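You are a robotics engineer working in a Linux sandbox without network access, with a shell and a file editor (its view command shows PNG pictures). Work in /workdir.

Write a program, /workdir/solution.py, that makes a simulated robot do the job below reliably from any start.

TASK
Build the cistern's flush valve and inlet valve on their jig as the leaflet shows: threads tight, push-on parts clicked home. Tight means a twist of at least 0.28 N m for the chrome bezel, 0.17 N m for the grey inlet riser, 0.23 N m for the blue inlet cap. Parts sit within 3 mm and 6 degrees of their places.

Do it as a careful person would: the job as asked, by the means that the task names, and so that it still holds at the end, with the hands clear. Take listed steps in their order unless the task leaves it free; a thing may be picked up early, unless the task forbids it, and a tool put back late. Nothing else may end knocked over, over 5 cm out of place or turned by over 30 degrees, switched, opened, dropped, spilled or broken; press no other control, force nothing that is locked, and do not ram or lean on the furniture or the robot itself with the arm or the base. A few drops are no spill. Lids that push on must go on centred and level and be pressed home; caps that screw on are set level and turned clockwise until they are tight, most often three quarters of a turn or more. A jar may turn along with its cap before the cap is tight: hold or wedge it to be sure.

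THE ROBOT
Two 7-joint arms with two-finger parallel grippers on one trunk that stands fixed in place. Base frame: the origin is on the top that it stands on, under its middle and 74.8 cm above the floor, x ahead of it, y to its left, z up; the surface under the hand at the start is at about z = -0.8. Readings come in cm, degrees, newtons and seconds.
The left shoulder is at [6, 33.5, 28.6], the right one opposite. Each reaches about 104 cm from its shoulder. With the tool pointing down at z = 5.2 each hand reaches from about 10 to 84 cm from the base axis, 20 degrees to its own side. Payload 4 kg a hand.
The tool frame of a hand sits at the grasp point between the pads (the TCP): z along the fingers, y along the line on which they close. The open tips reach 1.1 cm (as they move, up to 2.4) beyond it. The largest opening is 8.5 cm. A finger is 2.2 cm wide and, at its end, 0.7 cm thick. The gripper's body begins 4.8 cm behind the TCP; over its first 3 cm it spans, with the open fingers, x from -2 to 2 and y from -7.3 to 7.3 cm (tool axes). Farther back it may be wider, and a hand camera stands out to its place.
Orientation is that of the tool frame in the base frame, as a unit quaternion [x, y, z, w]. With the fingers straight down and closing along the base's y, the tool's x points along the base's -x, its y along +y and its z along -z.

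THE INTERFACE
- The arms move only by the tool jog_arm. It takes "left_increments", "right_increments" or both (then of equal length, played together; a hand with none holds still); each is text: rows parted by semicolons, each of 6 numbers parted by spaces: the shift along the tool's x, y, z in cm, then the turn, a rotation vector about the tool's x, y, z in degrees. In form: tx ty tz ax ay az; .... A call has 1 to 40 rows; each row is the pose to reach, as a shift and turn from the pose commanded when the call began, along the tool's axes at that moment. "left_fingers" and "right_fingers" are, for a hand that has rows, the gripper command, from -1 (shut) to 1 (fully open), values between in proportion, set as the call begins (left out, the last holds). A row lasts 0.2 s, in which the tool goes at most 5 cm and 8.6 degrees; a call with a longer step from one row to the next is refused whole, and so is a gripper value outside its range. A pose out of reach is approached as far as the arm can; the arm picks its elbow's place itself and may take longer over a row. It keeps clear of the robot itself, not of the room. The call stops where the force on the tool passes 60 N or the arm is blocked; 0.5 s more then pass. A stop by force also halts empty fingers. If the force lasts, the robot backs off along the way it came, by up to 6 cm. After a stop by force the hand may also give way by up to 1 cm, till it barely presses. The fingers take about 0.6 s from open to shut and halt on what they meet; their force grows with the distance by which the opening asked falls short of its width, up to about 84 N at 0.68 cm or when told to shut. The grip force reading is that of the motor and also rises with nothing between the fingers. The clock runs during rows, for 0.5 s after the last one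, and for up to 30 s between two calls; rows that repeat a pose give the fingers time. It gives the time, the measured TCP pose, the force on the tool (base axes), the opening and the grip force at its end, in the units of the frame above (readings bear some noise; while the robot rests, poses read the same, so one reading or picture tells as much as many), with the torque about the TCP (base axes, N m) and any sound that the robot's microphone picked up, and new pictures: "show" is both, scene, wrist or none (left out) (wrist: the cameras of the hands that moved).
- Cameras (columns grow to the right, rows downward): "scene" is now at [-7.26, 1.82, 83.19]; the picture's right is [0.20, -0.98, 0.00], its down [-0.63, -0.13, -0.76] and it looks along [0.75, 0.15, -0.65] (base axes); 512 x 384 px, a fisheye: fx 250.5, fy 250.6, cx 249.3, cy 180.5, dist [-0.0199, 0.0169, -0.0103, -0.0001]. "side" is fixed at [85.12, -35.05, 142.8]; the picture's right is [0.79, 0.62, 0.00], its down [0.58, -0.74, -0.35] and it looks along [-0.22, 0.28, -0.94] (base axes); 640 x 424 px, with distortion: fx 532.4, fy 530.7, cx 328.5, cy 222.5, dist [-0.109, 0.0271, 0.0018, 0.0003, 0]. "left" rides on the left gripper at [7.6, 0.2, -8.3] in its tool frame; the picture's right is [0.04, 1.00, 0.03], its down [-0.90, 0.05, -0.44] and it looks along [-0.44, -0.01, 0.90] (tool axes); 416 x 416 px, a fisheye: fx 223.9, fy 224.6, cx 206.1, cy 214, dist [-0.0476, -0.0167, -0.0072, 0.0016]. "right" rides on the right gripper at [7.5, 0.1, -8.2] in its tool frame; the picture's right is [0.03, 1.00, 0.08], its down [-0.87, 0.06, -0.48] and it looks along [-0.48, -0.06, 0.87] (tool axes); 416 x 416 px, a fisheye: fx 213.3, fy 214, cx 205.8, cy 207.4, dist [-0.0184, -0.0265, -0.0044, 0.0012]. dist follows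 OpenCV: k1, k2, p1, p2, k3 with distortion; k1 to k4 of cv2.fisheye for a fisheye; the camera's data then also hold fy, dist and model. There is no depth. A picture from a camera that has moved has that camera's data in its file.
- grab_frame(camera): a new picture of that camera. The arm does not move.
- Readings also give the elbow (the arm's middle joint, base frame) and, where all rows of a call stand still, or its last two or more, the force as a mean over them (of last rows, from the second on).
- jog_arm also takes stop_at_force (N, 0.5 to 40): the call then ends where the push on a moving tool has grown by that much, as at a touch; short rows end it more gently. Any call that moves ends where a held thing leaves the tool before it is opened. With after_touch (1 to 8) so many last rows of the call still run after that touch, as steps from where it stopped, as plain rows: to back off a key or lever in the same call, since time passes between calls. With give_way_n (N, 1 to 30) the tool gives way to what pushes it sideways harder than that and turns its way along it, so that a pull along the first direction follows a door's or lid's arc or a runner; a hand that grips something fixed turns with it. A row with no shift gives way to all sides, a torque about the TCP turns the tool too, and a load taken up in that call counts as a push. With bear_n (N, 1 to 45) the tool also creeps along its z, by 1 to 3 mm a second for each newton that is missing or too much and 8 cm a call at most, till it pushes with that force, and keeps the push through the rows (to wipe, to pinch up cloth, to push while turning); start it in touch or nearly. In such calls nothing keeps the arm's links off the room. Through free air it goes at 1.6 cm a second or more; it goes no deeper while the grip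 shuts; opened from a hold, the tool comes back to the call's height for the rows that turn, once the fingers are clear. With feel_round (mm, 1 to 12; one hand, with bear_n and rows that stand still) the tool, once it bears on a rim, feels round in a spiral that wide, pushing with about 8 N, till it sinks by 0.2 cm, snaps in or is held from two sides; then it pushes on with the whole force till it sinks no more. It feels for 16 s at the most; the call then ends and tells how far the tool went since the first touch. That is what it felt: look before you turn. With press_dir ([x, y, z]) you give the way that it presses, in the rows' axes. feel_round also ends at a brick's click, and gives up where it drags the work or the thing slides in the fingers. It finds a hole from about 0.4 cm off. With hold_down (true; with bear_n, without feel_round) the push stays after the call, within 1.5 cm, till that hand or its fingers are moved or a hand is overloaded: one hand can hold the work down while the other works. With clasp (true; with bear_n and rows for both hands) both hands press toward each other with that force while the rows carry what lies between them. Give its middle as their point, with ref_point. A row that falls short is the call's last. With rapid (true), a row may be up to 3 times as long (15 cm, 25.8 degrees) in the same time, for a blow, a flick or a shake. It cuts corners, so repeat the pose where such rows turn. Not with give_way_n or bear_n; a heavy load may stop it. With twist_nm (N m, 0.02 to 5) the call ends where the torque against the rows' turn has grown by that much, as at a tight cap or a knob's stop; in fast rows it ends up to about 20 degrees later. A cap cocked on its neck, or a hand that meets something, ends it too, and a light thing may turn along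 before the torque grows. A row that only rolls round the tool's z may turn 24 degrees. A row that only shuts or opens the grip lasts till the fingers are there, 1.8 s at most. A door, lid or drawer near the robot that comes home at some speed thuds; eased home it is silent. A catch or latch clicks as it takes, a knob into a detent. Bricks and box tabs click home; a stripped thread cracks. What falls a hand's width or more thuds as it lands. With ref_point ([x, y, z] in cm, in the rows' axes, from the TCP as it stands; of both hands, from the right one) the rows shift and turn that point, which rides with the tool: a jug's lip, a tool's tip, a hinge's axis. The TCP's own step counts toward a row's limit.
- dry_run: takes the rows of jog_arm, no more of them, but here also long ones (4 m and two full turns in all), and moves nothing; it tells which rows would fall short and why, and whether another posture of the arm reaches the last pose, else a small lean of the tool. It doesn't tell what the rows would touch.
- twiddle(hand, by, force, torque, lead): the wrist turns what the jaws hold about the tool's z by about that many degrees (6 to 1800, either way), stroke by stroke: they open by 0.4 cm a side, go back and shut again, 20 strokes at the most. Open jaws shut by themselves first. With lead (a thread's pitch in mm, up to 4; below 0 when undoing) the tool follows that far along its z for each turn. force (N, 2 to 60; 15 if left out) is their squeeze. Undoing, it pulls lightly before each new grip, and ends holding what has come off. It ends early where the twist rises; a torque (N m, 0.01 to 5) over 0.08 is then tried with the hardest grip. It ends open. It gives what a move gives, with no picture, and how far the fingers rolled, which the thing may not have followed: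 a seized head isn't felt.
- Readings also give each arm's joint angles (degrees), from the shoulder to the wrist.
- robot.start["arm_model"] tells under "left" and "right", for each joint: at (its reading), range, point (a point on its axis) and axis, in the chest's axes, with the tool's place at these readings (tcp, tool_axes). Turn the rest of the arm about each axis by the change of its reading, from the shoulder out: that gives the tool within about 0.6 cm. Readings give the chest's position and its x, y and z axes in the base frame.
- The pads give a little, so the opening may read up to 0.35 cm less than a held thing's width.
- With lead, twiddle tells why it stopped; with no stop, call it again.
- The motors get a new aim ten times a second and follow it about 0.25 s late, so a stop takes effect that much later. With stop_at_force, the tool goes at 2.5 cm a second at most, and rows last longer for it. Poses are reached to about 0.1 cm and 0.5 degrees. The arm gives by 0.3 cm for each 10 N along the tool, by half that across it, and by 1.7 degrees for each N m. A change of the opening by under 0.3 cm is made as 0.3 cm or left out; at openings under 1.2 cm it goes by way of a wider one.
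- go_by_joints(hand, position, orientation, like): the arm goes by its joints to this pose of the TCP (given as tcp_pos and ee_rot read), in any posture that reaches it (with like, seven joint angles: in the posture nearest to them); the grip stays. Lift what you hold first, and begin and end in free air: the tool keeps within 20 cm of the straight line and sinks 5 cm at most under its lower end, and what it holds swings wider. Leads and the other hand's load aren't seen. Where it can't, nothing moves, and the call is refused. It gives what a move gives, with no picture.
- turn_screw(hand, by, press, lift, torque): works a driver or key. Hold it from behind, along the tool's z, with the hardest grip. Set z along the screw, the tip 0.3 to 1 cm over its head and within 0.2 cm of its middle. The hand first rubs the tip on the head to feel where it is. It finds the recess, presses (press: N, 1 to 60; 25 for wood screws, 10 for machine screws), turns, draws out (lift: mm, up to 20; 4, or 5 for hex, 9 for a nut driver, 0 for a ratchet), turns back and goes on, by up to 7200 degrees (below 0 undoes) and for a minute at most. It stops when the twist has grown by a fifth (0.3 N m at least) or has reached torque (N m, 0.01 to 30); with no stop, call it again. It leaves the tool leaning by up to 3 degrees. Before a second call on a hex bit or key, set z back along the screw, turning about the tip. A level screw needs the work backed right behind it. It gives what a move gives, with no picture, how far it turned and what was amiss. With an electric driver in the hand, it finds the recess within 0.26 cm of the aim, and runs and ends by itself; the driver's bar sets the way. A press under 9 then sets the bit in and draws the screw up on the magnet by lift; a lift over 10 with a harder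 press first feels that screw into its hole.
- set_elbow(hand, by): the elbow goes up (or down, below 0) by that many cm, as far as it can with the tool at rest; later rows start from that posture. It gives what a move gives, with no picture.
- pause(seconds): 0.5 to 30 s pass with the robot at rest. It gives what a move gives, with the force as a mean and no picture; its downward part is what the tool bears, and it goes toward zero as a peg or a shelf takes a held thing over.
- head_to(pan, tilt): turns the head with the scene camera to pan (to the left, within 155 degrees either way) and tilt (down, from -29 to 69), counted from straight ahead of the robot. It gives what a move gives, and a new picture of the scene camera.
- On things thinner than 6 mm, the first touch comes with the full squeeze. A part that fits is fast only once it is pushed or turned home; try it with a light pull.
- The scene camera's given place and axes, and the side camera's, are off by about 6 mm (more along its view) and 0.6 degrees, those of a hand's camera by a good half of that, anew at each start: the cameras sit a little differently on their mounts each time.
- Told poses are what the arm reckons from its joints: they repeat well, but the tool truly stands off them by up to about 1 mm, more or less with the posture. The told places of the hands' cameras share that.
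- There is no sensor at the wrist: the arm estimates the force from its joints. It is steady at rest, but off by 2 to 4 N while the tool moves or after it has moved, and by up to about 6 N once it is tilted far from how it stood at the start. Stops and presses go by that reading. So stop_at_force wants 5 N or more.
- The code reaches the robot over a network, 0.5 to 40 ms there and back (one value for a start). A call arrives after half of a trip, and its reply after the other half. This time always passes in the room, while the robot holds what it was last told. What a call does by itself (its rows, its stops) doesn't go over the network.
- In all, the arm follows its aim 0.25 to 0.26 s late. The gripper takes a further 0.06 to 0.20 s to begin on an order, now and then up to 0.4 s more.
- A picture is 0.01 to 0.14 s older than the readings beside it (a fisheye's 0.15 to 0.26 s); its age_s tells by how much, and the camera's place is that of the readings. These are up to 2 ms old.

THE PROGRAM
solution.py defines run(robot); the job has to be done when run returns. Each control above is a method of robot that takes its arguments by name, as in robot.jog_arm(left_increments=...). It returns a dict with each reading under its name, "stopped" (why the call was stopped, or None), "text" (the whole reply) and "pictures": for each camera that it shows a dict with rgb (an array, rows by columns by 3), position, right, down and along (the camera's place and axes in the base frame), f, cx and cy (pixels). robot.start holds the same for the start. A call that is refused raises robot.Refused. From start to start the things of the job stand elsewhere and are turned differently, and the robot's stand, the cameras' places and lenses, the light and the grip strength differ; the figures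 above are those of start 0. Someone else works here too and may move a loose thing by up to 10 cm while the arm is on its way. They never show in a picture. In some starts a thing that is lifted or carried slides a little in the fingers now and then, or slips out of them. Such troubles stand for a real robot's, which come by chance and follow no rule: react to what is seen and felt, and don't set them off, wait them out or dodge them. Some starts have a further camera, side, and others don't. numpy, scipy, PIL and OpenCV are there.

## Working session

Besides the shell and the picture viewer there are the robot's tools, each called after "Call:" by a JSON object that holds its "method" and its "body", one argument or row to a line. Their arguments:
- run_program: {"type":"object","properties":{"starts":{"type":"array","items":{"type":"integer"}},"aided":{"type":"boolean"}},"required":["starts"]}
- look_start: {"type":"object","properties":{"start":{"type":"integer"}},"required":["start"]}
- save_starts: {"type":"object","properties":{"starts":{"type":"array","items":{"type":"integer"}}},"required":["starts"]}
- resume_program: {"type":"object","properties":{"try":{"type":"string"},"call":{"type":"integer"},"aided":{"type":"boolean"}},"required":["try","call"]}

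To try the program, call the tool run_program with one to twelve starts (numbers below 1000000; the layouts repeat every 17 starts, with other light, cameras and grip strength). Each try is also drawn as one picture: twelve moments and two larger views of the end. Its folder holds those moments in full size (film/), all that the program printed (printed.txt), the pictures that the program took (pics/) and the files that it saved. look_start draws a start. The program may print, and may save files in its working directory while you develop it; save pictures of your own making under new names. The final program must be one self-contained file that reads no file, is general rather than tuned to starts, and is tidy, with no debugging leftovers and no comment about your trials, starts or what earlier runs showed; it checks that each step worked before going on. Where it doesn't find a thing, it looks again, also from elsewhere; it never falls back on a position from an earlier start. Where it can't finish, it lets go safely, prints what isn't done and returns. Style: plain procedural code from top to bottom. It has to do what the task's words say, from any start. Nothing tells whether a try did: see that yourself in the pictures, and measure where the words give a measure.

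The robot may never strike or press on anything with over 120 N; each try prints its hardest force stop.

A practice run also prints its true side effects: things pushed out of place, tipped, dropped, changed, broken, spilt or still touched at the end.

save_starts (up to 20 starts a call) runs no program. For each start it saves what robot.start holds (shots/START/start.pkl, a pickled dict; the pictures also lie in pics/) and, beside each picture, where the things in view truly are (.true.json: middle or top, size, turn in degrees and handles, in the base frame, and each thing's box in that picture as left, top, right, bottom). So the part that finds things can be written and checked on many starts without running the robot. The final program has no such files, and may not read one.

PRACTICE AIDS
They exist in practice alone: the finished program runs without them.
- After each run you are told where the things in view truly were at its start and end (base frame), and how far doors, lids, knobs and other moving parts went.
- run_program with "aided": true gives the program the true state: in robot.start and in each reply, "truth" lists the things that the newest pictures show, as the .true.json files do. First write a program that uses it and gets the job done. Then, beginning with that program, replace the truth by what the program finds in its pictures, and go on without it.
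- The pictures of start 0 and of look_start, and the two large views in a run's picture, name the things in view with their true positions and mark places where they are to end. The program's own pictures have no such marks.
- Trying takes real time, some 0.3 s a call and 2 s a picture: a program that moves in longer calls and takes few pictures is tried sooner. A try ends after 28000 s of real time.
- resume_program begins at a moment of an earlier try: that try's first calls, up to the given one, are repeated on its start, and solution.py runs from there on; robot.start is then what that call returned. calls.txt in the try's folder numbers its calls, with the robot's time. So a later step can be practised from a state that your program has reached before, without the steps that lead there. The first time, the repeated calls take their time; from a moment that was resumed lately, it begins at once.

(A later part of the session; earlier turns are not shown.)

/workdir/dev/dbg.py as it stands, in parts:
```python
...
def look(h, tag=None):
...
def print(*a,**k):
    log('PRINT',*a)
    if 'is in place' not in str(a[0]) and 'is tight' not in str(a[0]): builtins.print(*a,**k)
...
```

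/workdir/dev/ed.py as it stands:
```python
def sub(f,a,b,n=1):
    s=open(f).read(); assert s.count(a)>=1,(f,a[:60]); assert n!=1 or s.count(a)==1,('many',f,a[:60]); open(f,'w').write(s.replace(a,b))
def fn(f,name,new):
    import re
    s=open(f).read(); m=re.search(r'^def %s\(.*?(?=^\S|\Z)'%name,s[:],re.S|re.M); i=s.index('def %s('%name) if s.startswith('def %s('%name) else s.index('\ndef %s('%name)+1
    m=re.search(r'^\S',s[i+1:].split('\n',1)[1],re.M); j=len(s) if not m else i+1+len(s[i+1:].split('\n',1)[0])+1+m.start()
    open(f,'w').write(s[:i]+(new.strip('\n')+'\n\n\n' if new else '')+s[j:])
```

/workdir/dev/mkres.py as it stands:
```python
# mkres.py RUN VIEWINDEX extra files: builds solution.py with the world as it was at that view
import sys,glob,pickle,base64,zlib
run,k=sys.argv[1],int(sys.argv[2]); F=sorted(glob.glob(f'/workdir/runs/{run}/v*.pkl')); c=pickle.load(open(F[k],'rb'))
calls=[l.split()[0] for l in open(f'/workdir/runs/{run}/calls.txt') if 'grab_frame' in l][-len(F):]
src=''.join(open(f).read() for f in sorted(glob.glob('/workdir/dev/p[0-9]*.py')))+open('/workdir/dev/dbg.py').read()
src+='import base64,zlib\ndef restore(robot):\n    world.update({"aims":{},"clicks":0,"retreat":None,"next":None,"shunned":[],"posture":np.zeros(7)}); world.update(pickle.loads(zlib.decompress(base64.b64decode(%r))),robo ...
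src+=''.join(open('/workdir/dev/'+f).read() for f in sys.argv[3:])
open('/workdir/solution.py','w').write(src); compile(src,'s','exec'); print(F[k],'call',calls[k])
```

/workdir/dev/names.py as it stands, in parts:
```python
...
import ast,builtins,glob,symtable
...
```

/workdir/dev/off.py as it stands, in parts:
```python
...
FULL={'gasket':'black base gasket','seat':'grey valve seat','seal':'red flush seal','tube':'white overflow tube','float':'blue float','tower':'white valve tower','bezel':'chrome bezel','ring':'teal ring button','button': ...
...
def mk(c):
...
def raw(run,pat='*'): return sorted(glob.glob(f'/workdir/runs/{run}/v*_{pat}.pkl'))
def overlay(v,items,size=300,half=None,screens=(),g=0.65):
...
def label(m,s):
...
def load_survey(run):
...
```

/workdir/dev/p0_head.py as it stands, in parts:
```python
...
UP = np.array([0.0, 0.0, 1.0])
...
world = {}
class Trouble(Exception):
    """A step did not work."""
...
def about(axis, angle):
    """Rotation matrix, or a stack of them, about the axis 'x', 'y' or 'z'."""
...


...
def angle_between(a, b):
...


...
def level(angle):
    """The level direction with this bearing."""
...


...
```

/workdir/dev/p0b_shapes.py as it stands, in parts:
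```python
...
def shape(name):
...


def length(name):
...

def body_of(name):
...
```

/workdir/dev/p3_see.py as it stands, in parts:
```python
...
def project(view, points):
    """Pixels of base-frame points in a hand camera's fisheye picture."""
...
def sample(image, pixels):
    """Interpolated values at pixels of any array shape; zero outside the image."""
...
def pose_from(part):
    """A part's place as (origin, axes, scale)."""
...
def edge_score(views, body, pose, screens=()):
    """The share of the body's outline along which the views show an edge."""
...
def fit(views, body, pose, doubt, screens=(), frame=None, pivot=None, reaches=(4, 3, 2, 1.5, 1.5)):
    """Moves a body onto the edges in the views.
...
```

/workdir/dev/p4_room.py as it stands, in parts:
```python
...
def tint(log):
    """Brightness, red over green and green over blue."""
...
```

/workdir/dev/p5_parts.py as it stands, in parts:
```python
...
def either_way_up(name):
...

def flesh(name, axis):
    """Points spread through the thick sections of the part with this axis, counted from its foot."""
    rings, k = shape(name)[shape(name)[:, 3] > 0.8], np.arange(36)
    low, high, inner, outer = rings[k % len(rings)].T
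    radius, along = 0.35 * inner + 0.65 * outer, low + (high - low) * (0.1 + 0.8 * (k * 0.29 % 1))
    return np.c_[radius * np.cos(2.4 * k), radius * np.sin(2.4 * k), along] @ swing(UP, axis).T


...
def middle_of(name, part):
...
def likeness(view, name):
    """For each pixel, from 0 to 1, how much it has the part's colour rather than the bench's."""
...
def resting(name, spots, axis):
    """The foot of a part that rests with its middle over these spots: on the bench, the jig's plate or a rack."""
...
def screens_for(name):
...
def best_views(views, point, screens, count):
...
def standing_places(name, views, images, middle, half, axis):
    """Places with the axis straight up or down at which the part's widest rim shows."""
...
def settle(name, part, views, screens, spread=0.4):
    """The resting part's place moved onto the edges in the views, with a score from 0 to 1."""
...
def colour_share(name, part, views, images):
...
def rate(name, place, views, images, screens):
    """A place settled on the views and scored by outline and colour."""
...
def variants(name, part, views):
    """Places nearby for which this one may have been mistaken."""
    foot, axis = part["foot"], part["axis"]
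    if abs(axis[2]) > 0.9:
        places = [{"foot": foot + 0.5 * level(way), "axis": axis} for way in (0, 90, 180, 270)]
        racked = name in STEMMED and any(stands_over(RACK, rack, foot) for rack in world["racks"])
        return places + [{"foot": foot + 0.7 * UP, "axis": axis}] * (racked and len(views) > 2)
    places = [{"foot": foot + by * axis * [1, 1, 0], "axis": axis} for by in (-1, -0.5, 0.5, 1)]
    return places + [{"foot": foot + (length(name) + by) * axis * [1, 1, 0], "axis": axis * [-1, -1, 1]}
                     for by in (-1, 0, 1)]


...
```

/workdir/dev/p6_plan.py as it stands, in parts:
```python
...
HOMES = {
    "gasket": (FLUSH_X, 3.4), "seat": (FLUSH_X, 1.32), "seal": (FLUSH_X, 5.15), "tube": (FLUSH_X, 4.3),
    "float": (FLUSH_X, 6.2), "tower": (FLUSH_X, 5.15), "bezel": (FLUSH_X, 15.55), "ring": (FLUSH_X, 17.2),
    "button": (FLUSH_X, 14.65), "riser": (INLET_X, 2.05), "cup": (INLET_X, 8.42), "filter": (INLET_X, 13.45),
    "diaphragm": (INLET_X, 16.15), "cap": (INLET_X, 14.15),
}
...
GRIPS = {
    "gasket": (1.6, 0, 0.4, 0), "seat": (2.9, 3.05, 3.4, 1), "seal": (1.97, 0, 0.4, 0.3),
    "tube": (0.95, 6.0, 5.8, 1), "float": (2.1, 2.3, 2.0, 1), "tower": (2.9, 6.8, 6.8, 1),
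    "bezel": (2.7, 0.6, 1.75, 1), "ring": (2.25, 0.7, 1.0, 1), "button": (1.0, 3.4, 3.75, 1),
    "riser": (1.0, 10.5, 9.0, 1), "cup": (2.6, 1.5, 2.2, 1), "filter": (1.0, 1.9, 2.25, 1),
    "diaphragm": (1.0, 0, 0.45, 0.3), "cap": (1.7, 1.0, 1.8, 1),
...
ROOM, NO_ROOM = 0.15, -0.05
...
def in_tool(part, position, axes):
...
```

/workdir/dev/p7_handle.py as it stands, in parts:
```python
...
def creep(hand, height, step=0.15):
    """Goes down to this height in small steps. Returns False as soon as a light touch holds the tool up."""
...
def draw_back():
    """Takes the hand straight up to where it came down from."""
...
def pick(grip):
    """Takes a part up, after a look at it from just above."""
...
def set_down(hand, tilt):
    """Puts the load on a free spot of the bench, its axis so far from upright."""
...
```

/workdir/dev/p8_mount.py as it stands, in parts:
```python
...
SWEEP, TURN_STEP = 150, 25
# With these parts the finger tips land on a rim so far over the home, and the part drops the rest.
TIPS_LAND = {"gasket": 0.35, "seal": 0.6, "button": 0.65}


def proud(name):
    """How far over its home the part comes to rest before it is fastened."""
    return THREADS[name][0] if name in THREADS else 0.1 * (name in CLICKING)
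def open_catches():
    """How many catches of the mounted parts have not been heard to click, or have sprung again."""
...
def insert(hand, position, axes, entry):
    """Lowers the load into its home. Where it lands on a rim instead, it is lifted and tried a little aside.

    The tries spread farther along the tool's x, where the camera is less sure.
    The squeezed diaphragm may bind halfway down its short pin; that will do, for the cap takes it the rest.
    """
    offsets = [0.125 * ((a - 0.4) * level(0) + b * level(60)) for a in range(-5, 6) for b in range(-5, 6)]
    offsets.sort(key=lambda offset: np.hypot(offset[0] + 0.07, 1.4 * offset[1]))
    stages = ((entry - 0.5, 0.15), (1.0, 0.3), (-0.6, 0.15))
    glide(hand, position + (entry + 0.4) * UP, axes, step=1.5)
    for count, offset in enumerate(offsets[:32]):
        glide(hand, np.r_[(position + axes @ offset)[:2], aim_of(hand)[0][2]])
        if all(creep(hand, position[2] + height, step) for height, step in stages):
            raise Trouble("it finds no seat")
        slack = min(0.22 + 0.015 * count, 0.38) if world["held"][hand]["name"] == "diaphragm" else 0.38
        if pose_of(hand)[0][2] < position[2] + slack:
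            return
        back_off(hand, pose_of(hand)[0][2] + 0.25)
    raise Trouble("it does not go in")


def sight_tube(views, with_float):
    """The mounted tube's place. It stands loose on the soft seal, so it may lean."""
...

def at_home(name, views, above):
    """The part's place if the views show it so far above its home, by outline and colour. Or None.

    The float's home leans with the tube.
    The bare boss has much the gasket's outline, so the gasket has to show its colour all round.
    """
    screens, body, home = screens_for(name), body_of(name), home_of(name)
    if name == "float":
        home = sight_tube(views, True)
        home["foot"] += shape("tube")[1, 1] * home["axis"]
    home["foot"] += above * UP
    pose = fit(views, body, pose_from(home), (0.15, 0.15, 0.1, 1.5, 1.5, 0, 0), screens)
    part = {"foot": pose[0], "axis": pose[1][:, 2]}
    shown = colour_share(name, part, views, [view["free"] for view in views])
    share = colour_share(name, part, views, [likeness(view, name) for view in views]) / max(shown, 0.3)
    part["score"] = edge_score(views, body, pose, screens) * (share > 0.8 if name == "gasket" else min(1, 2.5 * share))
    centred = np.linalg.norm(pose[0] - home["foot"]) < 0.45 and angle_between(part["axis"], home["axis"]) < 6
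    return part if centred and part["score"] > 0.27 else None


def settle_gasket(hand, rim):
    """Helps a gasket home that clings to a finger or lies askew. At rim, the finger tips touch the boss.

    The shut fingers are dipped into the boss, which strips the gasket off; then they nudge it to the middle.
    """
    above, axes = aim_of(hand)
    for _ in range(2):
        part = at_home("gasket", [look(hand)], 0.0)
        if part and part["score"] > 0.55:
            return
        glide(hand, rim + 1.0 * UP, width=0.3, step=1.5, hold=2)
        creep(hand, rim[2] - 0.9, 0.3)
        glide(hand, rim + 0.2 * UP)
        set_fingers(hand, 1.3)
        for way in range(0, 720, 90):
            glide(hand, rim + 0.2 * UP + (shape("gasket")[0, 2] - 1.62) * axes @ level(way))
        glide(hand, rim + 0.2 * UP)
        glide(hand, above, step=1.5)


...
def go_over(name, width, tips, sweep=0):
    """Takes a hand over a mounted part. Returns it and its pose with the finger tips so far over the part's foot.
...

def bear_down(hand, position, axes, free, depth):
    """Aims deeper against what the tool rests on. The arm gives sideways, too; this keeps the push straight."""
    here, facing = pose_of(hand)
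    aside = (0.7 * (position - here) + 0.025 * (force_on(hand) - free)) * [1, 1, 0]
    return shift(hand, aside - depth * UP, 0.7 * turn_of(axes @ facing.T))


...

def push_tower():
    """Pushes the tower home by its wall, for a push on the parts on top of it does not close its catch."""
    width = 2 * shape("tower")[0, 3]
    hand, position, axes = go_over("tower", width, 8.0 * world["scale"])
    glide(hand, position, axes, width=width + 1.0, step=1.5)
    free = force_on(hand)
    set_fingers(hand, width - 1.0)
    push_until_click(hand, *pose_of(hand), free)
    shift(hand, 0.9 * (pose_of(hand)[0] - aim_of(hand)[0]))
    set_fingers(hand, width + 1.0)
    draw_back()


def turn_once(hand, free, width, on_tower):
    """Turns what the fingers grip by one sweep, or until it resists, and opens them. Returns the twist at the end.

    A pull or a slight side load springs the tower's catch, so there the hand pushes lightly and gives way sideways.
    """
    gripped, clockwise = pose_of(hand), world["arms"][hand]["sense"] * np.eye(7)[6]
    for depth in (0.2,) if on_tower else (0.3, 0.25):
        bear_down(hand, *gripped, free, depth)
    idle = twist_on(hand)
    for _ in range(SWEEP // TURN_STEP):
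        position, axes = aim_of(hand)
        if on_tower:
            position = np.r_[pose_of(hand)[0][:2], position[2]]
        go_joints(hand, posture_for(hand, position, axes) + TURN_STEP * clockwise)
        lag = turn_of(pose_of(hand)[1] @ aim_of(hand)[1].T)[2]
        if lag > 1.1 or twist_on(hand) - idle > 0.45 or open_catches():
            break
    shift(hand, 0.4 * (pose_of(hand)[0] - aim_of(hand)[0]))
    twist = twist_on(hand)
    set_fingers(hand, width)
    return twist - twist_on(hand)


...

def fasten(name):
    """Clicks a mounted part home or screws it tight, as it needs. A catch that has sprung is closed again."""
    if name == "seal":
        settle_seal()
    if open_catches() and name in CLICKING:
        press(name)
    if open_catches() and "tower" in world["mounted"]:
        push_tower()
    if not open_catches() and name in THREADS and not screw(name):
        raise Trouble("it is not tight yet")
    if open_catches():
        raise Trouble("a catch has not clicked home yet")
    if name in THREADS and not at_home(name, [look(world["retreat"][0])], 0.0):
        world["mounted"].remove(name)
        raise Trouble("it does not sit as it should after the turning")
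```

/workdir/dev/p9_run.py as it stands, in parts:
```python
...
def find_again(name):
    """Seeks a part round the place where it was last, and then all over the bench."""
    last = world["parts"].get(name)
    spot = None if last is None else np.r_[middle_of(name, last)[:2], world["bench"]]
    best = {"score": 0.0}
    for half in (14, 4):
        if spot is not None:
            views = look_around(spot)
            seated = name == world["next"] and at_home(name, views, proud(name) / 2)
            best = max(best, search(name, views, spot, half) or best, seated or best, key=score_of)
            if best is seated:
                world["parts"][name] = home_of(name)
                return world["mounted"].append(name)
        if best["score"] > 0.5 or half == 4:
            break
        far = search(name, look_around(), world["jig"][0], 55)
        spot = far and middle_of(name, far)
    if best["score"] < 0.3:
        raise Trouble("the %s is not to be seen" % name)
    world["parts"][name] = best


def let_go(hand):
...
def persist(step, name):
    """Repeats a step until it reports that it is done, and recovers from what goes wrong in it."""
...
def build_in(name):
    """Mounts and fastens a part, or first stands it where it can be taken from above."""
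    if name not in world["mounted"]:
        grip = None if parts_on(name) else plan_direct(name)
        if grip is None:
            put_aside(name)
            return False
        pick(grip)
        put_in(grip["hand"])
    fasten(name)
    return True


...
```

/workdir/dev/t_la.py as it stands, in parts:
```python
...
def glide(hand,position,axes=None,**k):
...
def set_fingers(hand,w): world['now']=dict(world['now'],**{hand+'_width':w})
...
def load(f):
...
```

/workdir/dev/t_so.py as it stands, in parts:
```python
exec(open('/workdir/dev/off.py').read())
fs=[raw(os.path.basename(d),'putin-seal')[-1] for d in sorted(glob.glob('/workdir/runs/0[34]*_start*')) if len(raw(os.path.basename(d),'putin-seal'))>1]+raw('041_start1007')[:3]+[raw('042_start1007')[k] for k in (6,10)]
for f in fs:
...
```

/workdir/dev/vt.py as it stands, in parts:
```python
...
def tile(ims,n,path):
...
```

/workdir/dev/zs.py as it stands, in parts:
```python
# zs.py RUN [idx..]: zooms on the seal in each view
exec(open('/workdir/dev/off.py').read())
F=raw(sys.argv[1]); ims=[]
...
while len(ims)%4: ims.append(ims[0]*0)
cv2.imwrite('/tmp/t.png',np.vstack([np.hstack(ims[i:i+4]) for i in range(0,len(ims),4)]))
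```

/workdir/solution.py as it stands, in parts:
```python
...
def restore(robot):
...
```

```bash
cd /workdir/dev; export OMP_NUM_THREADS=1 OPENBLAS_NUM_THREADS=1; python3 - <<'E'
from ed import *
f='p8_mount.py'
sub(f,'''TIPS_LAND = {"gasket": 0.35, "seal": 0.6, "button": 0.65}
''','''TIPS_LAND = {"gasket": 0.35, "seal": 0.6, "button": 0.65}

# These parts bear on the seal, which creases under a push too light to feel; they are let go so far over their homes.
STOP_SHORT = {"tube": 0.0, "float": 0.6}
''')
sub(f,'''    stages = ((entry - 0.5, 0.15), (1.0, 0.3), (-0.6, 0.15))
''','''    name = world["held"][hand]["name"]
    stages = ((entry - 0.5, 0.15), (1.0, 0.3), (STOP_SHORT.get(name, -0.6), 0.15))
''')
sub(f,'''for height, step in stages):
            raise Trouble("it finds no seat")
        slack = min(0.22 + 0.015 * count, 0.38) if world["held"][hand]["name"] == "diaphragm" else 0.38
''','''for height, step in stages):
            if name in STOP_SHORT:
                return
            raise Trouble("it finds no seat")
        slack = min(0.22 + 0.015 * count, 0.38) if name == "diaphragm" else 0.38
''')
sub(f,'''def bear_down(hand''','''def straighten_tube():
    """Sees that the tube stands upright. If it leans, it is lifted a little, which lets the seal spring back flat."""
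    width = 2 * shape("tube")[-1, 3]
    for limit, lift in ((2.5, 0.7), (3.0, 0.7), (3.5, 1.2), (4.0, 0.0)):
        hand, position, axes = go_over("tube", width, 7.0 * world["scale"], SWEEP)
        axis = sight_tube([look(hand)], "float" in world["mounted"])["axis"]
        if angle_between(axis, UP) < limit:
            return
        glide(hand, position, max(about("z", -np.arange(SWEEP)) @ axes, key=lambda way: abs(way[:, 1] @ axis)))
        for clearance in (2.0, 1.0, -1.0):
            set_fingers(hand, width + clearance)
        glide(hand, position + lift * UP, step=0.4, hold=5)
        creep(hand, position[2])
        for fingers in (width + 0.6, 8.5):
            set_fingers(hand, fingers)
        draw_back()
    raise Trouble("the tube leans")


def bear_down(hand''')
sub(f,'''def turn_once(hand''','''def take_off_ring():
    """Lays the ring aside to be turned over: it looks alike from both sides, but clicks only the right way up."""
    print("The ring does not click, so it is turned over.")
    radius, tips = np.array(GRIPS["ring"][:2]) * world["scale"]
    hand, position, axes = go_over("ring", 2 * radius, tips + proud("ring"))
    glide(hand, position, axes, width=2 * radius + 1.0, step=1.5)
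    set_fingers(hand, 2 * radius - GRIPS["ring"][3])
    world["mounted"].remove("ring")
    world["held"][hand] = dict(in_tool(world["parts"].pop("ring"), position, axes), name="ring", width=2 * radius)
    draw_back()
    set_down(hand, 0)
    world["parts"]["ring"] = other_way_up("ring", world["parts"]["ring"])


def turn_once(hand''')
sub(f,'''        push_tower()
    if not open''','''        push_tower()
    if open_catches() and name == "ring":
        take_off_ring()
    if not open''')
f='p9_run.py'
sub(f,'''    fasten(name)
    return True''','''    fasten(name)
    return name in world["mounted"]''')
sub(f,'''        raise Trouble("the %s is not to be seen" % name)
    world["parts"][name] = best''','''        raise Trouble("the %s is not to be seen" % name)
    if either_way_up(name) and last and best["axis"] @ last["axis"] < -0.5:
        best = other_way_up(name, best)
    world["parts"][name] = best''')
f='p5_parts.py'
sub(f,'''def flesh(name''','''def other_way_up(name, part):
    return dict(part, foot=part["foot"] + length(name) * part["axis"], axis=-part["axis"])


def flesh(name''')
sub(f,'''                     for by in (-1, 0, 1)]''','''                     for by in (-1, 0, 1) if not either_way_up(name)]''')
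E
sh mk.sh; python3 names.py | tail -3
cat > t_tube.py <<'E'
exec(open('/workdir/dev/off.py').read())
out=[]
for run in sys.argv[1:]:
    s=run[-4:]
    for n in ('tube','float'):
      for f in raw(run,'putin-'+n)+raw(run,'run-'+n):
        c=pickle.load(open(f,'rb'))
        if c['world']['held']: continue
        world.update(c['world']); v=mk(c)
        s+=' %s%.1f'%(n[0],angle_between(sight_tube([v],n=='float')['axis'],UP))
        if n=='float': h=at_home(n,[v],0.0); s+='/%.2f'%(h['score'] if h else 0)
    out.append(s)
print(' | '.join(out))
E
python3 t_tube.py $(cd ../runs; ls -d 040_* 044_* 053_* 056_* 058_*)
cat > t_tube2.py <<'E'
exec(open('/workdir/dev/off.py').read())
ims=[]
for f in raw('058_start1045')[:2]+raw('040_start1008','putin-float')[-1:]:
    c=pickle.load(open(f,'rb')); world.update(c['world']); v=mk(c); views=[v]; name='float'
    screens, body = screens_for(name), body_of(name)
    home = sight_tube(views, True); tube=pose_from(dict(home)); home["foot"] = home["foot"]+shape("tube")[1, 1] * home["axis"]
    pose = fit(views, body, pose_from(home), (0.15, 0.15, 0.1, 1.5, 1.5, 0, 0), screens)
    part = {"foot": pose[0], "axis": pose[1][:, 2]}
    print(edge_score(views, body, pose, screens),edge_score(views, body, pose, [(body_of('tube'),tube)]),colour_share(name, part, views, [likeness(view, name) for view in views]))
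    ims.append(overlay(v,[(body,pose),(body_of('tube'),tube)],size=400,half=70))
tile(ims,3,'/tmp/t.png')
E
python3 t_tube2.py
```

```text
built 2168
undefined set()
unused {'run', 'straighten_tube'}
long lines []
1003 t0.4 f0.4/0.61 | 1004 | 1005 t0.2 f0.6/0.55 | 1006 t0.9 f0.3/0.64 | 1007 | 1008 t4.9 f8.0/0.46 | 1009 t0.1 f0.2/0.57 | 1010 t0.3 f1.2/0.67 | 1011 t0.4 f0.2/0.66 | 1012 t0.6 f0.2/0.65 | 1013 t0.4 f1.2/0.68 | 1014 t0.4 f1.9/0.67 | 1015 t0.2 f0.4/0.58 | 1016 t0.3 f0.3/0.62 | 1017 t0.2 f0.2/0.64 | 1018 t0.2 f0.3/0.62 | 1019 t0.3 f0.3/0.54 | 1020 t0.5 f1.0/0.67 | 1021 t0.1 f0.6/0.59 | 1022 t0.5 f0.4/0.65 | 1023 t0.2 f0.9/0.67 | 1024 t0.3 f0.2/0.50 | 1025 t0.2 f1.0/0.55 | 1026 t0.2 f0.9/0.59 | 1027 t0.4 f0.4/0.66 | 1028 t0.3 f0.6/0.62 | 1029 t0.2 f0.8/0.68 | 1030 t0.7 f0.9/0.62 | 1031 t0.4 f0.8/0.68 | 1032 t0.2 f0.6/0.57 | 1033 t0.2 f0.5/0.68 | 1034 t0.3 f0.8/0.61 | 1035 t0.1 f0.3/0.57 | 1036 t0.1 f0.9/0.57 | 1037 t0.3 f0.7/0.66 | 1038 t0.3 f0.1/0.58 | 1044 t0.3 f0.4/0.70 | 1045 t0.2 f0.5/0.57 | 1049 t0.0 f0.9/0.69 | 1045 f13.4/0.29
0.2917420916749912 0.2846520145239273 0.63902545
0.44463497056889606 0.4549518348678289 0.69859225
0.4622759827690646 0.5068565966572308 0.74843293
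```

View /tmp/t.png

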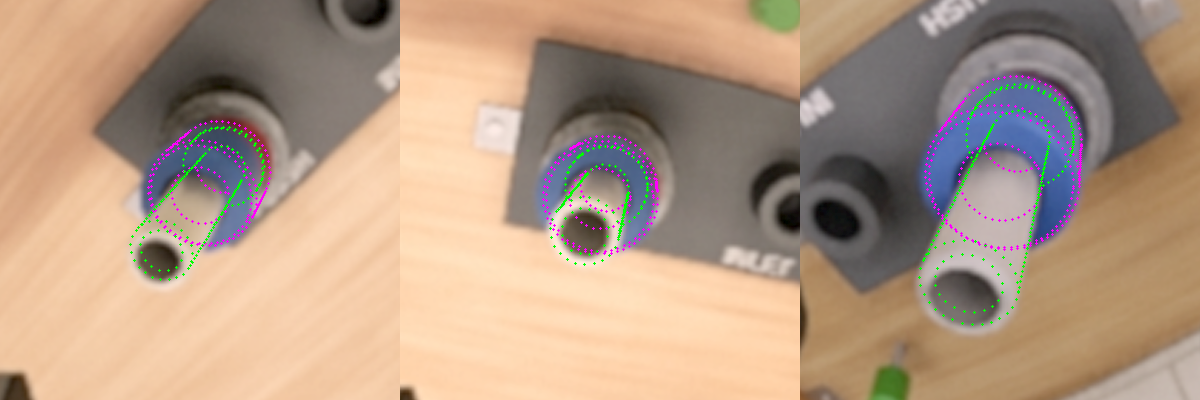

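```bash
cd /workdir/dev; export OMP_NUM_THREADS=1 OPENBLAS_NUM_THREADS=1; python3 - <<'E'
from ed import *
f='p8_mount.py'
sub(f,'for limit, lift in ((2.5, 0.7), (3.0, 0.7), (3.5, 1.2), (4.0, 0.0)):','for limit in (2.5, 3.2, 4.0):')
sub(f,'position + lift * UP, step=0.4','position + 0.7 * UP, step=0.4')
sub(f,'''    if name == "float":
        home = sight_tube(views, True)
        home["foot"] += shape("tube")[1, 1] * home["axis"]
''','''    if name in ("tube", "float"):
        home = sight_tube(views, name == "float")
        home["foot"] += (HOMES[name][1] - HOMES["tube"][1]) * world["scale"] * home["axis"]
''')
sub(f,"The float's home leans with the tube.","The tube, and the float on it, may still lean; that is mended later.")
sub('p9_run.py','''        pick(grip)
        put_in''','''        if name in ("float", "tower"):
            straighten_tube()
        pick(grip)
        put_in''')
E
sh mk.sh; python3 names.py | tail -3
cat > t_tube.py <<'E'
exec(open('/workdir/dev/off.py').read())
import inspect
src=open('/workdir/dev/p8_mount.py').read(); i=src.index('def at_home'); j=src.index('def settle_gasket')
exec(src[i:j].replace('return part if centred and part["score"] > 0.27 else None','return part["score"]*centred'))
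out=[]
for run in sys.argv[1:]:
    s=run[-4:]
    # absent: tube on the seal's view, float on the tube's view; then present
    for tag,names in (('putin-seal',['tube']),('putin-tube',['float','tube'])):
      for f in raw(run,tag)[-1:]:
        c=pickle.load(open(f,'rb'))
        if c['world']['held']: continue
        world.update(c['world']); v=mk(c)
        for n in names: s+=' %.2f'%at_home(n,[v],0.0)
    out.append(s)
print(' | '.join(out))
E
python3 t_tube.py $(cd ../runs; ls -d 040_* 044_* 053_* 056_*); ls ../runs/056_start1049/v*.pkl | grep -n ring | head -14; sed -n '/^def inverse/,/^def /p' p1_arm.py
```

```text
built 2170
undefined set()
unused {'run'}
long lines []
1003 0.00 0.00 0.64 | 1004 | 1005 0.01 0.00 0.70 | 1006 0.03 0.00 0.68 | 1007 0.02 | 1008 0.00 0.00 0.67 | 1009 0.01 0.00 0.72 | 1010 0.00 0.00 0.76 | 1011 0.01 0.00 0.77 | 1012 0.04 0.00 0.76 | 1013 0.01 0.00 0.74 | 1014 0.05 0.00 0.71 | 1015 0.04 0.00 0.68 | 1016 0.01 0.00 0.75 | 1017 0.01 0.00 0.74 | 1018 0.00 0.00 0.76 | 1019 0.02 0.00 0.75 | 1020 0.01 0.00 0.75 | 1021 0.02 0.00 0.72 | 1022 0.00 0.00 0.68 | 1023 0.00 0.00 0.71 | 1024 0.00 0.00 0.79 | 1025 0.00 0.00 0.74 | 1026 0.03 0.00 0.76 | 1027 0.01 0.00 0.74 | 1028 0.00 0.00 0.74 | 1029 0.01 0.00 0.77 | 1030 0.00 0.00 0.77 | 1031 0.02 0.00 0.75 | 1032 0.00 0.00 0.69 | 1033 0.03 0.00 0.76 | 1034 0.01 0.00 0.73 | 1035 0.00 0.00 0.77 | 1036 0.03 0.00 0.75 | 1037 0.00 0.00 0.72 | 1038 0.01 0.00 0.66 | 1044 0.01 0.00 0.71 | 1045 0.02 0.00 0.72 | 1049 0.02 0.00 0.71
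62:../runs/056_start1049/v061_pick-ring.pkl
63:../runs/056_start1049/v062_pick-ring.pkl
64:../runs/056_start1049/v063_closeups-ring.pkl
65:../runs/056_start1049/v064_closeups-ring.pkl
66:../runs/056_start1049/v065_closeups-ring.pkl
67:../runs/056_start1049/v066_pick-ring.pkl
68:../runs/056_start1049/v067_pick-ring.pkl
69:../runs/056_start1049/v068_putin-ring.pkl
70:../runs/056_start1049/v069_putin-ring.pkl
71:../runs/056_start1049/v070_goover-ring.pkl
72:../runs/056_start1049/v071_goover-ring.pkl
73:../runs/056_start1049/v072_goover-ring.pkl
74:../runs/056_start1049/v073_goover-ring.pkl
75:../runs/056_start1049/v074_goover-ring.pkl
def inverse(hand, position, axes, like=np.zeros(7)):
    """Joint angles that give this pose with room to move, the elbow up and the arm rolled like this. Or None."""
    arm = world["arms"][hand]
    upper, fore = arm["upper"], arm["fore"]
    swivel, usual_roll = (like * arm["sense"])[[2, 4]]
    d = position - arm["hand"] * axes[:, 2] - arm["shoulder"]
    a = 2 * upper[2] * fore[2]
    b = 2 * upper[1] * fore[2] * np.sin(np.radians(swivel))
    c = d @ d - upper @ upper - fore @ fore - 2 * upper[1] * fore[1] * np.cos(np.radians(swivel))
    if abs(c) >= np.hypot(a, b):
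        return None
    bend = np.degrees(np.arctan2(b, a) + np.arccos(c / np.hypot(a, b)))
    elbow = about("z", swivel) @ about("y", bend)
    v = upper + elbow @ fore
    out = np.hypot(d[0], d[1])
    if out < abs(v[1]) + 6.0:
        return None
    pan = bearing(d) - np.degrees(np.arcsin(v[1] / out))
    lift = np.degrees(np.arctan2(np.sqrt(out ** 2 - v[1] ** 2), d[2]) - np.arctan2(v[0], v[2]))
    m = (about("z", pan) @ about("y", lift) @ elbow).T @ axes @ arm["tool"].T
    roll = bearing(m[:, 2])
    pitch = np.degrees(np.arccos(np.clip(m[2, 2], -1, 1)))
    spin = bearing([-m[2, 0], m[2, 1]])
    if abs(roll - usual_roll) > 110:
        roll, pitch, spin = wrap(roll + 180), -pitch, wrap(spin + 180)
    q = np.array([wrap(pan), lift, swivel, bend, roll, pitch, spin]) * arm["sense"]
    spare = np.array([[50, 50], [10, 10], [10, 10], [16, 4], [10, 10], [6, 6], [12, 12]])
    if np.any(q < arm["range"][:, 0] + spare[:, 0]) or np.any(q > arm["range"][:, 1] - spare[:, 1]):
        return None
    return q
```

```bash
cd /workdir/dev; cat > r11.py <<'E'
def run(robot):
    restore(robot); world['room']=ROOM; world['next']='ring'
    try:
        persist(build_in,'ring'); print('ring done, open catches',open_catches())
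    except Trouble as t: print(t)
E
python3 mkres.py 056_start1049 70 r11.py
```

```text
/workdir/runs/056_start1049/v070_goover-ring.pkl call 678
```

Call:
{"method": "resume_program", "body": {
  "try": "056_start1049",
  "call": 677,
  "aided": true
}}

```text
start 1049: the program ran to its end; ended at 1184 s after 170 calls; force stops 0; side effects: none; picture: runs/059_start1049/film.png
truly, at the start (base frame, cm): black base gasket middle [71.4, 30.7, -0.2]; red flush seal middle [98.7, 22.9, -0.2]; white overflow tube middle [52.6, 13.3, 4.3], turned -113.0 degrees; blue float middle [39.0, 9.7, 1.1], turned -65.0 degrees; green centre button middle [68.3, 4.4, 1.8], turned 21.0 degrees; black float cup middle [24.7, 4.1, 1.3], turned 148.0 degrees; yellow inlet filter middle [25.3, -3.4, 1.0], turned -122.0 degrees; orange diaphragm middle [19.5, 23.0, -0.2], turned -111.0 degrees; grey valve seat middle [59.4, 23.3, 1.5], turned -134.0 degrees; white valve tower middle [81.3, 16.2, 2.1], turned -134.0 degrees; chrome bezel middle [53.9, -4.0, 0.4], turned -52.0 degrees; teal ring button middle [84.2, 30.7, 0.1], turned -66.0 degrees; grey inlet riser middle [28.4, -10.4, 7.5], turned -167.0 degrees; blue inlet cap middle [51.3, 25.6, 1.0], turned 60.0 degrees; leaflet middle [60.4, -21.7, 12.4], turned -166.0 degrees
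truly, at the end (base frame, cm): black base gasket middle [51.9, 5.6, 3.0]; red flush seal middle [52.0, 5.5, 4.6]; white overflow tube middle [52.0, 5.6, 8.3], turned -34.0 degrees; blue float middle [51.9, 5.6, 7.0], turned -129.0 degrees; green centre button middle [68.3, 4.4, 1.8], turned 21.0 degrees; black float cup middle [24.7, 4.1, 1.3], turned 148.0 degrees; yellow inlet filter middle [25.3, -3.4, 1.0], turned -122.0 degrees; orange diaphragm middle [19.5, 23.0, -0.2], turned -111.0 degrees; grey valve seat middle [51.9, 5.6, 2.7], turned 176.0 degrees; white valve tower middle [51.9, 5.7, 9.7], turned 99.0 degrees; chrome bezel middle [51.9, 5.7, 15.0], turned 26.0 degrees; teal ring button middle [51.9, 5.7, 16.2], turned 85.0 degrees; grey inlet riser middle [28.4, -10.4, 7.5], turned -167.0 degrees; blue inlet cap middle [51.3, 25.6, 1.0], turned 60.0 degrees; leaflet middle [60.4, -21.7, 12.4], turned -166.0 degrees
The ring does not click, so it is turned over.
ring done, open catches 0
```

```bash
cd /workdir/runs; grep -E "TRUTH ring|PRINT|HEARD|DONE" 059_start1049/log.txt | cut -c1-130; echo; grep -n -B7 "At the diaphragm" 056_start1045/log.txt | cut -c1-150 | grep -E "load|PRINT|set_fingers|TRUTH|shift|pick<" | head -24; grep -h " load diaphragm" 04[04]_*/log.txt 05[36]_*/log.txt | awk '{print $NF}' | sort -n | tr '\n' ' '
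```

```text
PRINT The ring does not click, so it is turned over.
  TRUTH ring [14.0, 8.1, 2.1] tilt 180 yaw 176.0 [1.4, 2.8] h2.14 err [ 0.07 -0.12 -0.01]
DONE ring ['thud'] t1058
  TRUTH ring [13.9, 8.1, 0.1] tilt 180 yaw 176.0 [-0.6, 0.8] h0.01 err [ 0.09 -0.02 -0.03]
  TRUTH ring [13.9, 8.1, 0.1] tilt 180 yaw 176.0 [-0.6, 0.8] h0.01 err [ 0.05  0.01 -0.  ]
  TRUTH ring [29.9, -21.9, 3.5] tilt 90 yaw -105.0 [0.6, 6.5] h3.63 err [ 0.08 -0.06 -0.04]
  TRUTH ring [30.2, -21.1, 1.5] tilt 90 yaw -105.0 [-0.9, 4.0] h1.50 err [-0.17 -0.91 -0.03]
  TRUTH ring [29.9, -22.0, 1.5] tilt 90 yaw -105.0 [-1.5, 4.5] h1.50 err [ 0.07  0.03 -0.02]
  TRUTH ring [13.9, 8.0, 3.0] tilt 25 yaw 131.0 [1.1, 4.9] h3.10 err [ 0.04 -0.06 -0.06]
  TRUTH ring [13.9, 8.1, 0.1] tilt 0 yaw 134.0 [-0.6, 0.8] h0.01 err [ 0.15  0.12 -0.01]
  TRUTH ring [14.0, 8.1, 0.1] tilt 0 yaw 134.0 [-0.6, 0.8] h0.01 err [ 0.12  0.12 -0.01]
  TRUTH ring [51.8, 5.7, 18.7] tilt 0 yaw 84.0 [18.0, 19.4] h19.82 err [ 0.2  -0.01  0.01]
  TRUTH ring [51.9, 5.7, 16.3] tilt 0 yaw 85.0 [15.6, 17.1] h17.27 err [ 0.18 -0.01  0.03]
   bear_down<push_until_click t1182 r [52.07  5.7  19.33]  F [-0.4  0.6  1.7] Tz0.26 w 2.65 0.5 e[ 4  7 34]  HEARD snap
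DONE ring ['snap'] t1184
PRINT ring done, open catches 0

1086-  TRUTH diaphragm [81.2, -7.9, -0.1] tilt 0 yaw -127.0 [-0.5, 0.4] h0.02 err [-44.65  19.37   3.06]
1087-   pick<put_aside<build_in t1455 l [36.7  11.22  9.03]  F [ 1.3  2.3 -1.5] Tz0.28 w 1.64 0.0 e[ 3 -3  3]  
1091- load diaphragm [ 0.46 -0.05  2.76] moved [-0.  0. -0.] [-0. -0.  0.] score 0.02
1092-  TRUTH diaphragm [81.2, -7.9, -0.1] tilt 0 yaw -127.0 [-0.5, 0.4] h0.02 err [-54.19  -4.08   2.  ]
1093:PRINT At the diaphragm: the fingers do not hold the diaphragm.
1160-  TRUTH diaphragm [81.2, -7.9, -0.1] tilt 0 yaw -127.0 [-0.5, 0.4] h0.02 err [-44.81  19.37   3.08]
1161-   glide<pick<put_aside t1627 l [36.61 11.28  7.  ]  F [-0.1  3.2  1.1] Tz0.38 w 3.72 0.1 e[-2  1  0]  
1163-   set_fingers<pick<put_aside t1630 l [36.62 11.22  5.37]  F [0.4 0.5 2.9] Tz0.23 w 1.6 0.1 e[-1 -5 13]  
1164-   wait<look<pick<put_aside<b t1631 l [36.62 11.22  5.37]  F [0.4 0.4 2.9] Tz0.21 w 1.6 0.0 e[-1 -5 13]  
1165- load diaphragm [ 0.41 -0.    2.76] moved [ 0.02 -0.    0.  ] [ 0. -0. -0.] score 0.13
1166-  TRUTH diaphragm [81.2, -7.9, -0.1] tilt 0 yaw -127.0 [-0.5, 0.4] h0.02 err [-44.82  19.33   3.07]
1167:PRINT At the diaphragm: the fingers do not hold the diaphragm.
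1203-  TRUTH diaphragm [81.2, -7.9, -0.1] tilt 0 yaw -127.0 [-0.5, 0.4] h0.02 err [-44.49  19.74   3.03]
1204-   pick<put_aside<build_in t1705 l [36.86 11.83  9.06]  F [-0.4  1.2 -1.7] Tz0.12 w 1.6 0.0 e[0 3 6]  
1208- load diaphragm [ 0.55 -0.01  2.76] moved [0. 0. 0.] [-0. -0.  0.] score 0.05
1209-  TRUTH diaphragm [81.2, -7.9, -0.1] tilt 0 yaw -127.0 [-0.5, 0.4] h0.02 err [-54.23  -4.1    2.  ]
1210:PRINT At the diaphragm: the fingers do not hold the diaphragm.
0.02 0.05 0.13 0.23 0.41 0.41 0.43 0.43 0.44 0.45 0.45 0.45 0.45 0.47 0.47 0.47 0.47 0.48 0.49 0.49 0.50 0.50 0.50 0.50 0.51 0.51 0.51 0.51 0.52 0.52 0.52 0.52 0.52 0.52 0.53 0.53 0.53 0.53 0.53 0.53 0.54 0.54 0.54 0.54 0.54 0.54 0.54 0.54 0.54 0.55 0.55 0.55 0.56 0.56 0.56 0.57 0.57 0.57 0.57 0.57 0.57 0.58 0.58 0.58 0.59 0.59 0.59 0.60 0.60 0.60 0.61 0.61 0.62 0.62 0.62 0.62 0.62 0.63 0.64 0.64 0.65 0.65 0.65 0.65 0.65 0.65 0.65 0.65 0.65 0.66 0.67 0.67 0.67 0.67 0.68 0.68 0.71 0.72 
```

```bash
cd /workdir/dev; export OMP_NUM_THREADS=1 OPENBLAS_NUM_THREADS=1; grep -E " sight diaphragm" ../runs/056_start1045/log.txt; ls ../runs/056_start1045/v*diaphragm.pkl | sed 's/.*\/v//; s/-diaphragm.pkl//' | tr '\n' ' '; echo; cat t_search.py; sed -n '/^def load_survey/,$p' off.py; cat zv.py
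```

```text
 sight diaphragm [ 0.52 -0.44  0.  ] [0. 0. 1.] score 0.42
 sight diaphragm [ 0.47 -0.41  0.  ] [0. 0. 1.] score 0.43
 sight diaphragm [ 0.62 -0.06  0.  ] [0. 0. 1.] score 0.34
 sight diaphragm [-0.01 -0.02  0.  ] [0. 0. 1.] score 0.70
 sight diaphragm [ 0.02 -0.12  0.  ] [0. 0. 1.] score 0.83
021_closeups 022_closeups 023_closeups 094_pick 095_pick 096_setdown 097_closeups 098_closeups 099_closeups 100_overview 101_overview 102_overview 103_overview 104_overview 105_overview 106_overview 107_overview 108_closeups 109_closeups 110_closeups 111_pick 112_pick 113_closeups 114_closeups 115_closeups 116_pick 117_pick 118_setdown 119_closeups 120_closeups 121_closeups 122_overview 123_overview 124_overview 125_overview 126_overview 127_overview 128_overview 129_overview 130_closeups 131_closeups 132_pick 133_pick 134_setdown 135_pick 136_pick 137_putin 138_putin 
exec(open('/workdir/dev/off.py').read())
runs=sys.argv[2:] or list(R10)+[os.path.basename(d) for d in sorted(glob.glob('/workdir/runs/03[02]_*'))]
for i in runs[int(sys.argv[1])::2]:
    V,T=load10(i) if isinstance(i,int) else load_survey(i)[:2]; o=[]; t=time.time()
    for n in SEARCH_ORDER:
        f=search(n,V,world['jig'][0],55); c=np.array(T[FULL[n]]['centre']); tl=T[FULL[n]].get('tilt') or 0
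        ok=f and np.linalg.norm(f['foot']+f['axis']*length(n)/2-c)<.4 and abs(angle_between(f['axis'],UP)-tl)<15
        if f: world['parts'][n]=f
        if not ok or f['score']<.46: o.append('%s%s %d'%('' if ok else '***',n[:4],f['score']*100 if f else 0)+('' if ok or not f else str(f['foot']+f['axis']*length(n)/2-c)))
    print(i,' '.join(o),'%.0fs'%(time.time()-t),flush=True)
    pickle.dump({k: v for k, v in world.items() if k not in ('robot', 'now')},open('/workdir/dev/wp%s.pkl'%i,'wb'))
def load_survey(run):
    reset(); fs=raw(run); sv=[f for f in fs if f.endswith('-.pkl')]
    c=pickle.load(open(fs[len(sv)],'rb')); world.update(c['world']); found=dict(world['parts']); world['parts']={}; world['held']={}
    V=[mk(f) for f in sv]; T={}
    for v in V:
        for t in v['truth'] or []: T[t['name']]=t
    return V,T,found
# zv.py run:name:idx...: views zoomed on the part's home (or, for pick views, on the TCP's way down)
exec(open('/workdir/dev/off.py').read())
ims=[]
for a in sys.argv[1:]:
    run,name,ks=a.split(':'); F=raw(run)
    for k in ks.split(','):
        f=F[int(k)] if k.isdigit() else raw(run,'putin-'+name)[int(k[1:])]
        c=pickle.load(open(f,'rb')); world.update(c['world']); v=mk(c); p=home_of(name)['foot']+length(name)/2*UP
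        if 'pick' in f and name in world['parts']: p=middle_of(name,world['parts'][name])
        u=project(v,p[None])[0]; half=4.5*v['focal'][0]/np.linalg.norm(p-v['eye']); s=160/half
        m=gam(cv2.warpAffine(v['rgb'],np.array([[s,0,160-s*u[0]],[0,s,160-s*u[1]]]),(320,320),flags=cv2.INTER_CUBIC),0.6).copy(); ims.append(label(m,run[9:]+' '+os.path.basename(f)))
tile(ims,5,'/tmp/t.png')
```

```bash
cd /workdir/dev; export OMP_NUM_THREADS=1 OPENBLAS_NUM_THREADS=1; cat > t_dia.py <<'E'
exec(open('/workdir/dev/off.py').read())
V,T,found=load_survey('056_start1045'); n='diaphragm'
print({k:round(p['score'],2) for k,p in found.items()}); print(found[n])
world['parts']={k:p for k,p in found.items() if k!=n}
true={'foot':resting(n,np.array(T[FULL[n]]['centre'],float),UP),'axis':UP}
images=[likeness(v,n) for v in V]; sc=screens_for(n)
ims=[]
for p in (true,found[n]):
    r=rate(n,p,V,images,sc); near=best_views(V,middle_of(n,p),sc,4)
    print('score',r['score'],'edge',settle(n,p,near,sc)['score'],'share',colour_share(n,r,V,images),[round(np.linalg.norm(v['eye']-p['foot'])) for v in near])
    for v in near:
        u=project(v,middle_of(n,p)[None])[0]; s=300/40
        M=np.array([[s,0,150-s*u[0]],[0,s,150-s*u[1]]])
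        ims.append(label(cv2.warpAffine(v['rgb'],M,(300,300),flags=cv2.INTER_CUBIC).copy(),v['hand']))
        pts=p['foot']+np.array([0.65*level(a)+0.75*UP for a in range(0,360,30)])
        print('  ',v['hand'],tint(sample(v['log'],project(v,pts))).mean(axis=0),'wood',tint(world['wood'][v['hand']]))
print([p['foot'] for p in standing_places(n,V,images,world['jig'][0],55,UP)][:6])
tile(ims,4,'/tmp/t.png')
E
python3 t_dia.py
```

```text
{'seal': np.float64(0.8), 'ring': np.float64(0.86), 'float': np.float64(0.71), 'cap': np.float64(0.82), 'button': np.float64(0.74), 'cup': np.float64(0.8), 'seat': np.float64(0.73), 'tube': np.float64(0.35), 'tower': np.float64(0.52), 'riser': np.float64(0.54), 'diaphragm': np.float64(0.39), 'filter': np.float64(0.54), 'gasket': np.float64(0.84), 'bezel': np.float64(0.53)}
{'foot': array([35.96, 11.87,  2.6 ]), 'axis': array([0., 0., 1.]), 'score': np.float64(0.39331277286696104)}
score 0.6150293149640882 edge 0.5673125120673131 share 0.96027577 [30, 33, 34, 36]
   left [4.8  0.46 0.89] wood [5.32 0.22 0.33]
   right [4.83 0.48 0.65] wood [5.2  0.28 0.31]
   right [4.7  0.56 0.66] wood [5.2  0.28 0.31]
   right [4.81 0.49 0.66] wood [5.2  0.28 0.31]
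score 0.3868367694216598 edge 0.3808131577463725 share 0.78954434 [28, 34, 34, 44]
   left [4.65 0.48 0.46] wood [5.32 0.22 0.33]
   right [4.54 0.51 0.43] wood [5.2  0.28 0.31]
   right [4.57 0.5  0.39] wood [5.2  0.28 0.31]
   left [4.38 0.46 0.48] wood [5.32 0.22 0.33]
[array([36.27, 11.65,  2.59]), array([80.77, -7.6 , -0.51]), array([78.02, -2.85, -0.51]), array([86.02, 11.15,  2.59]), array([ 43.27, -14.35,  -0.51]), array([75.77, 11.15, -0.51])]
```

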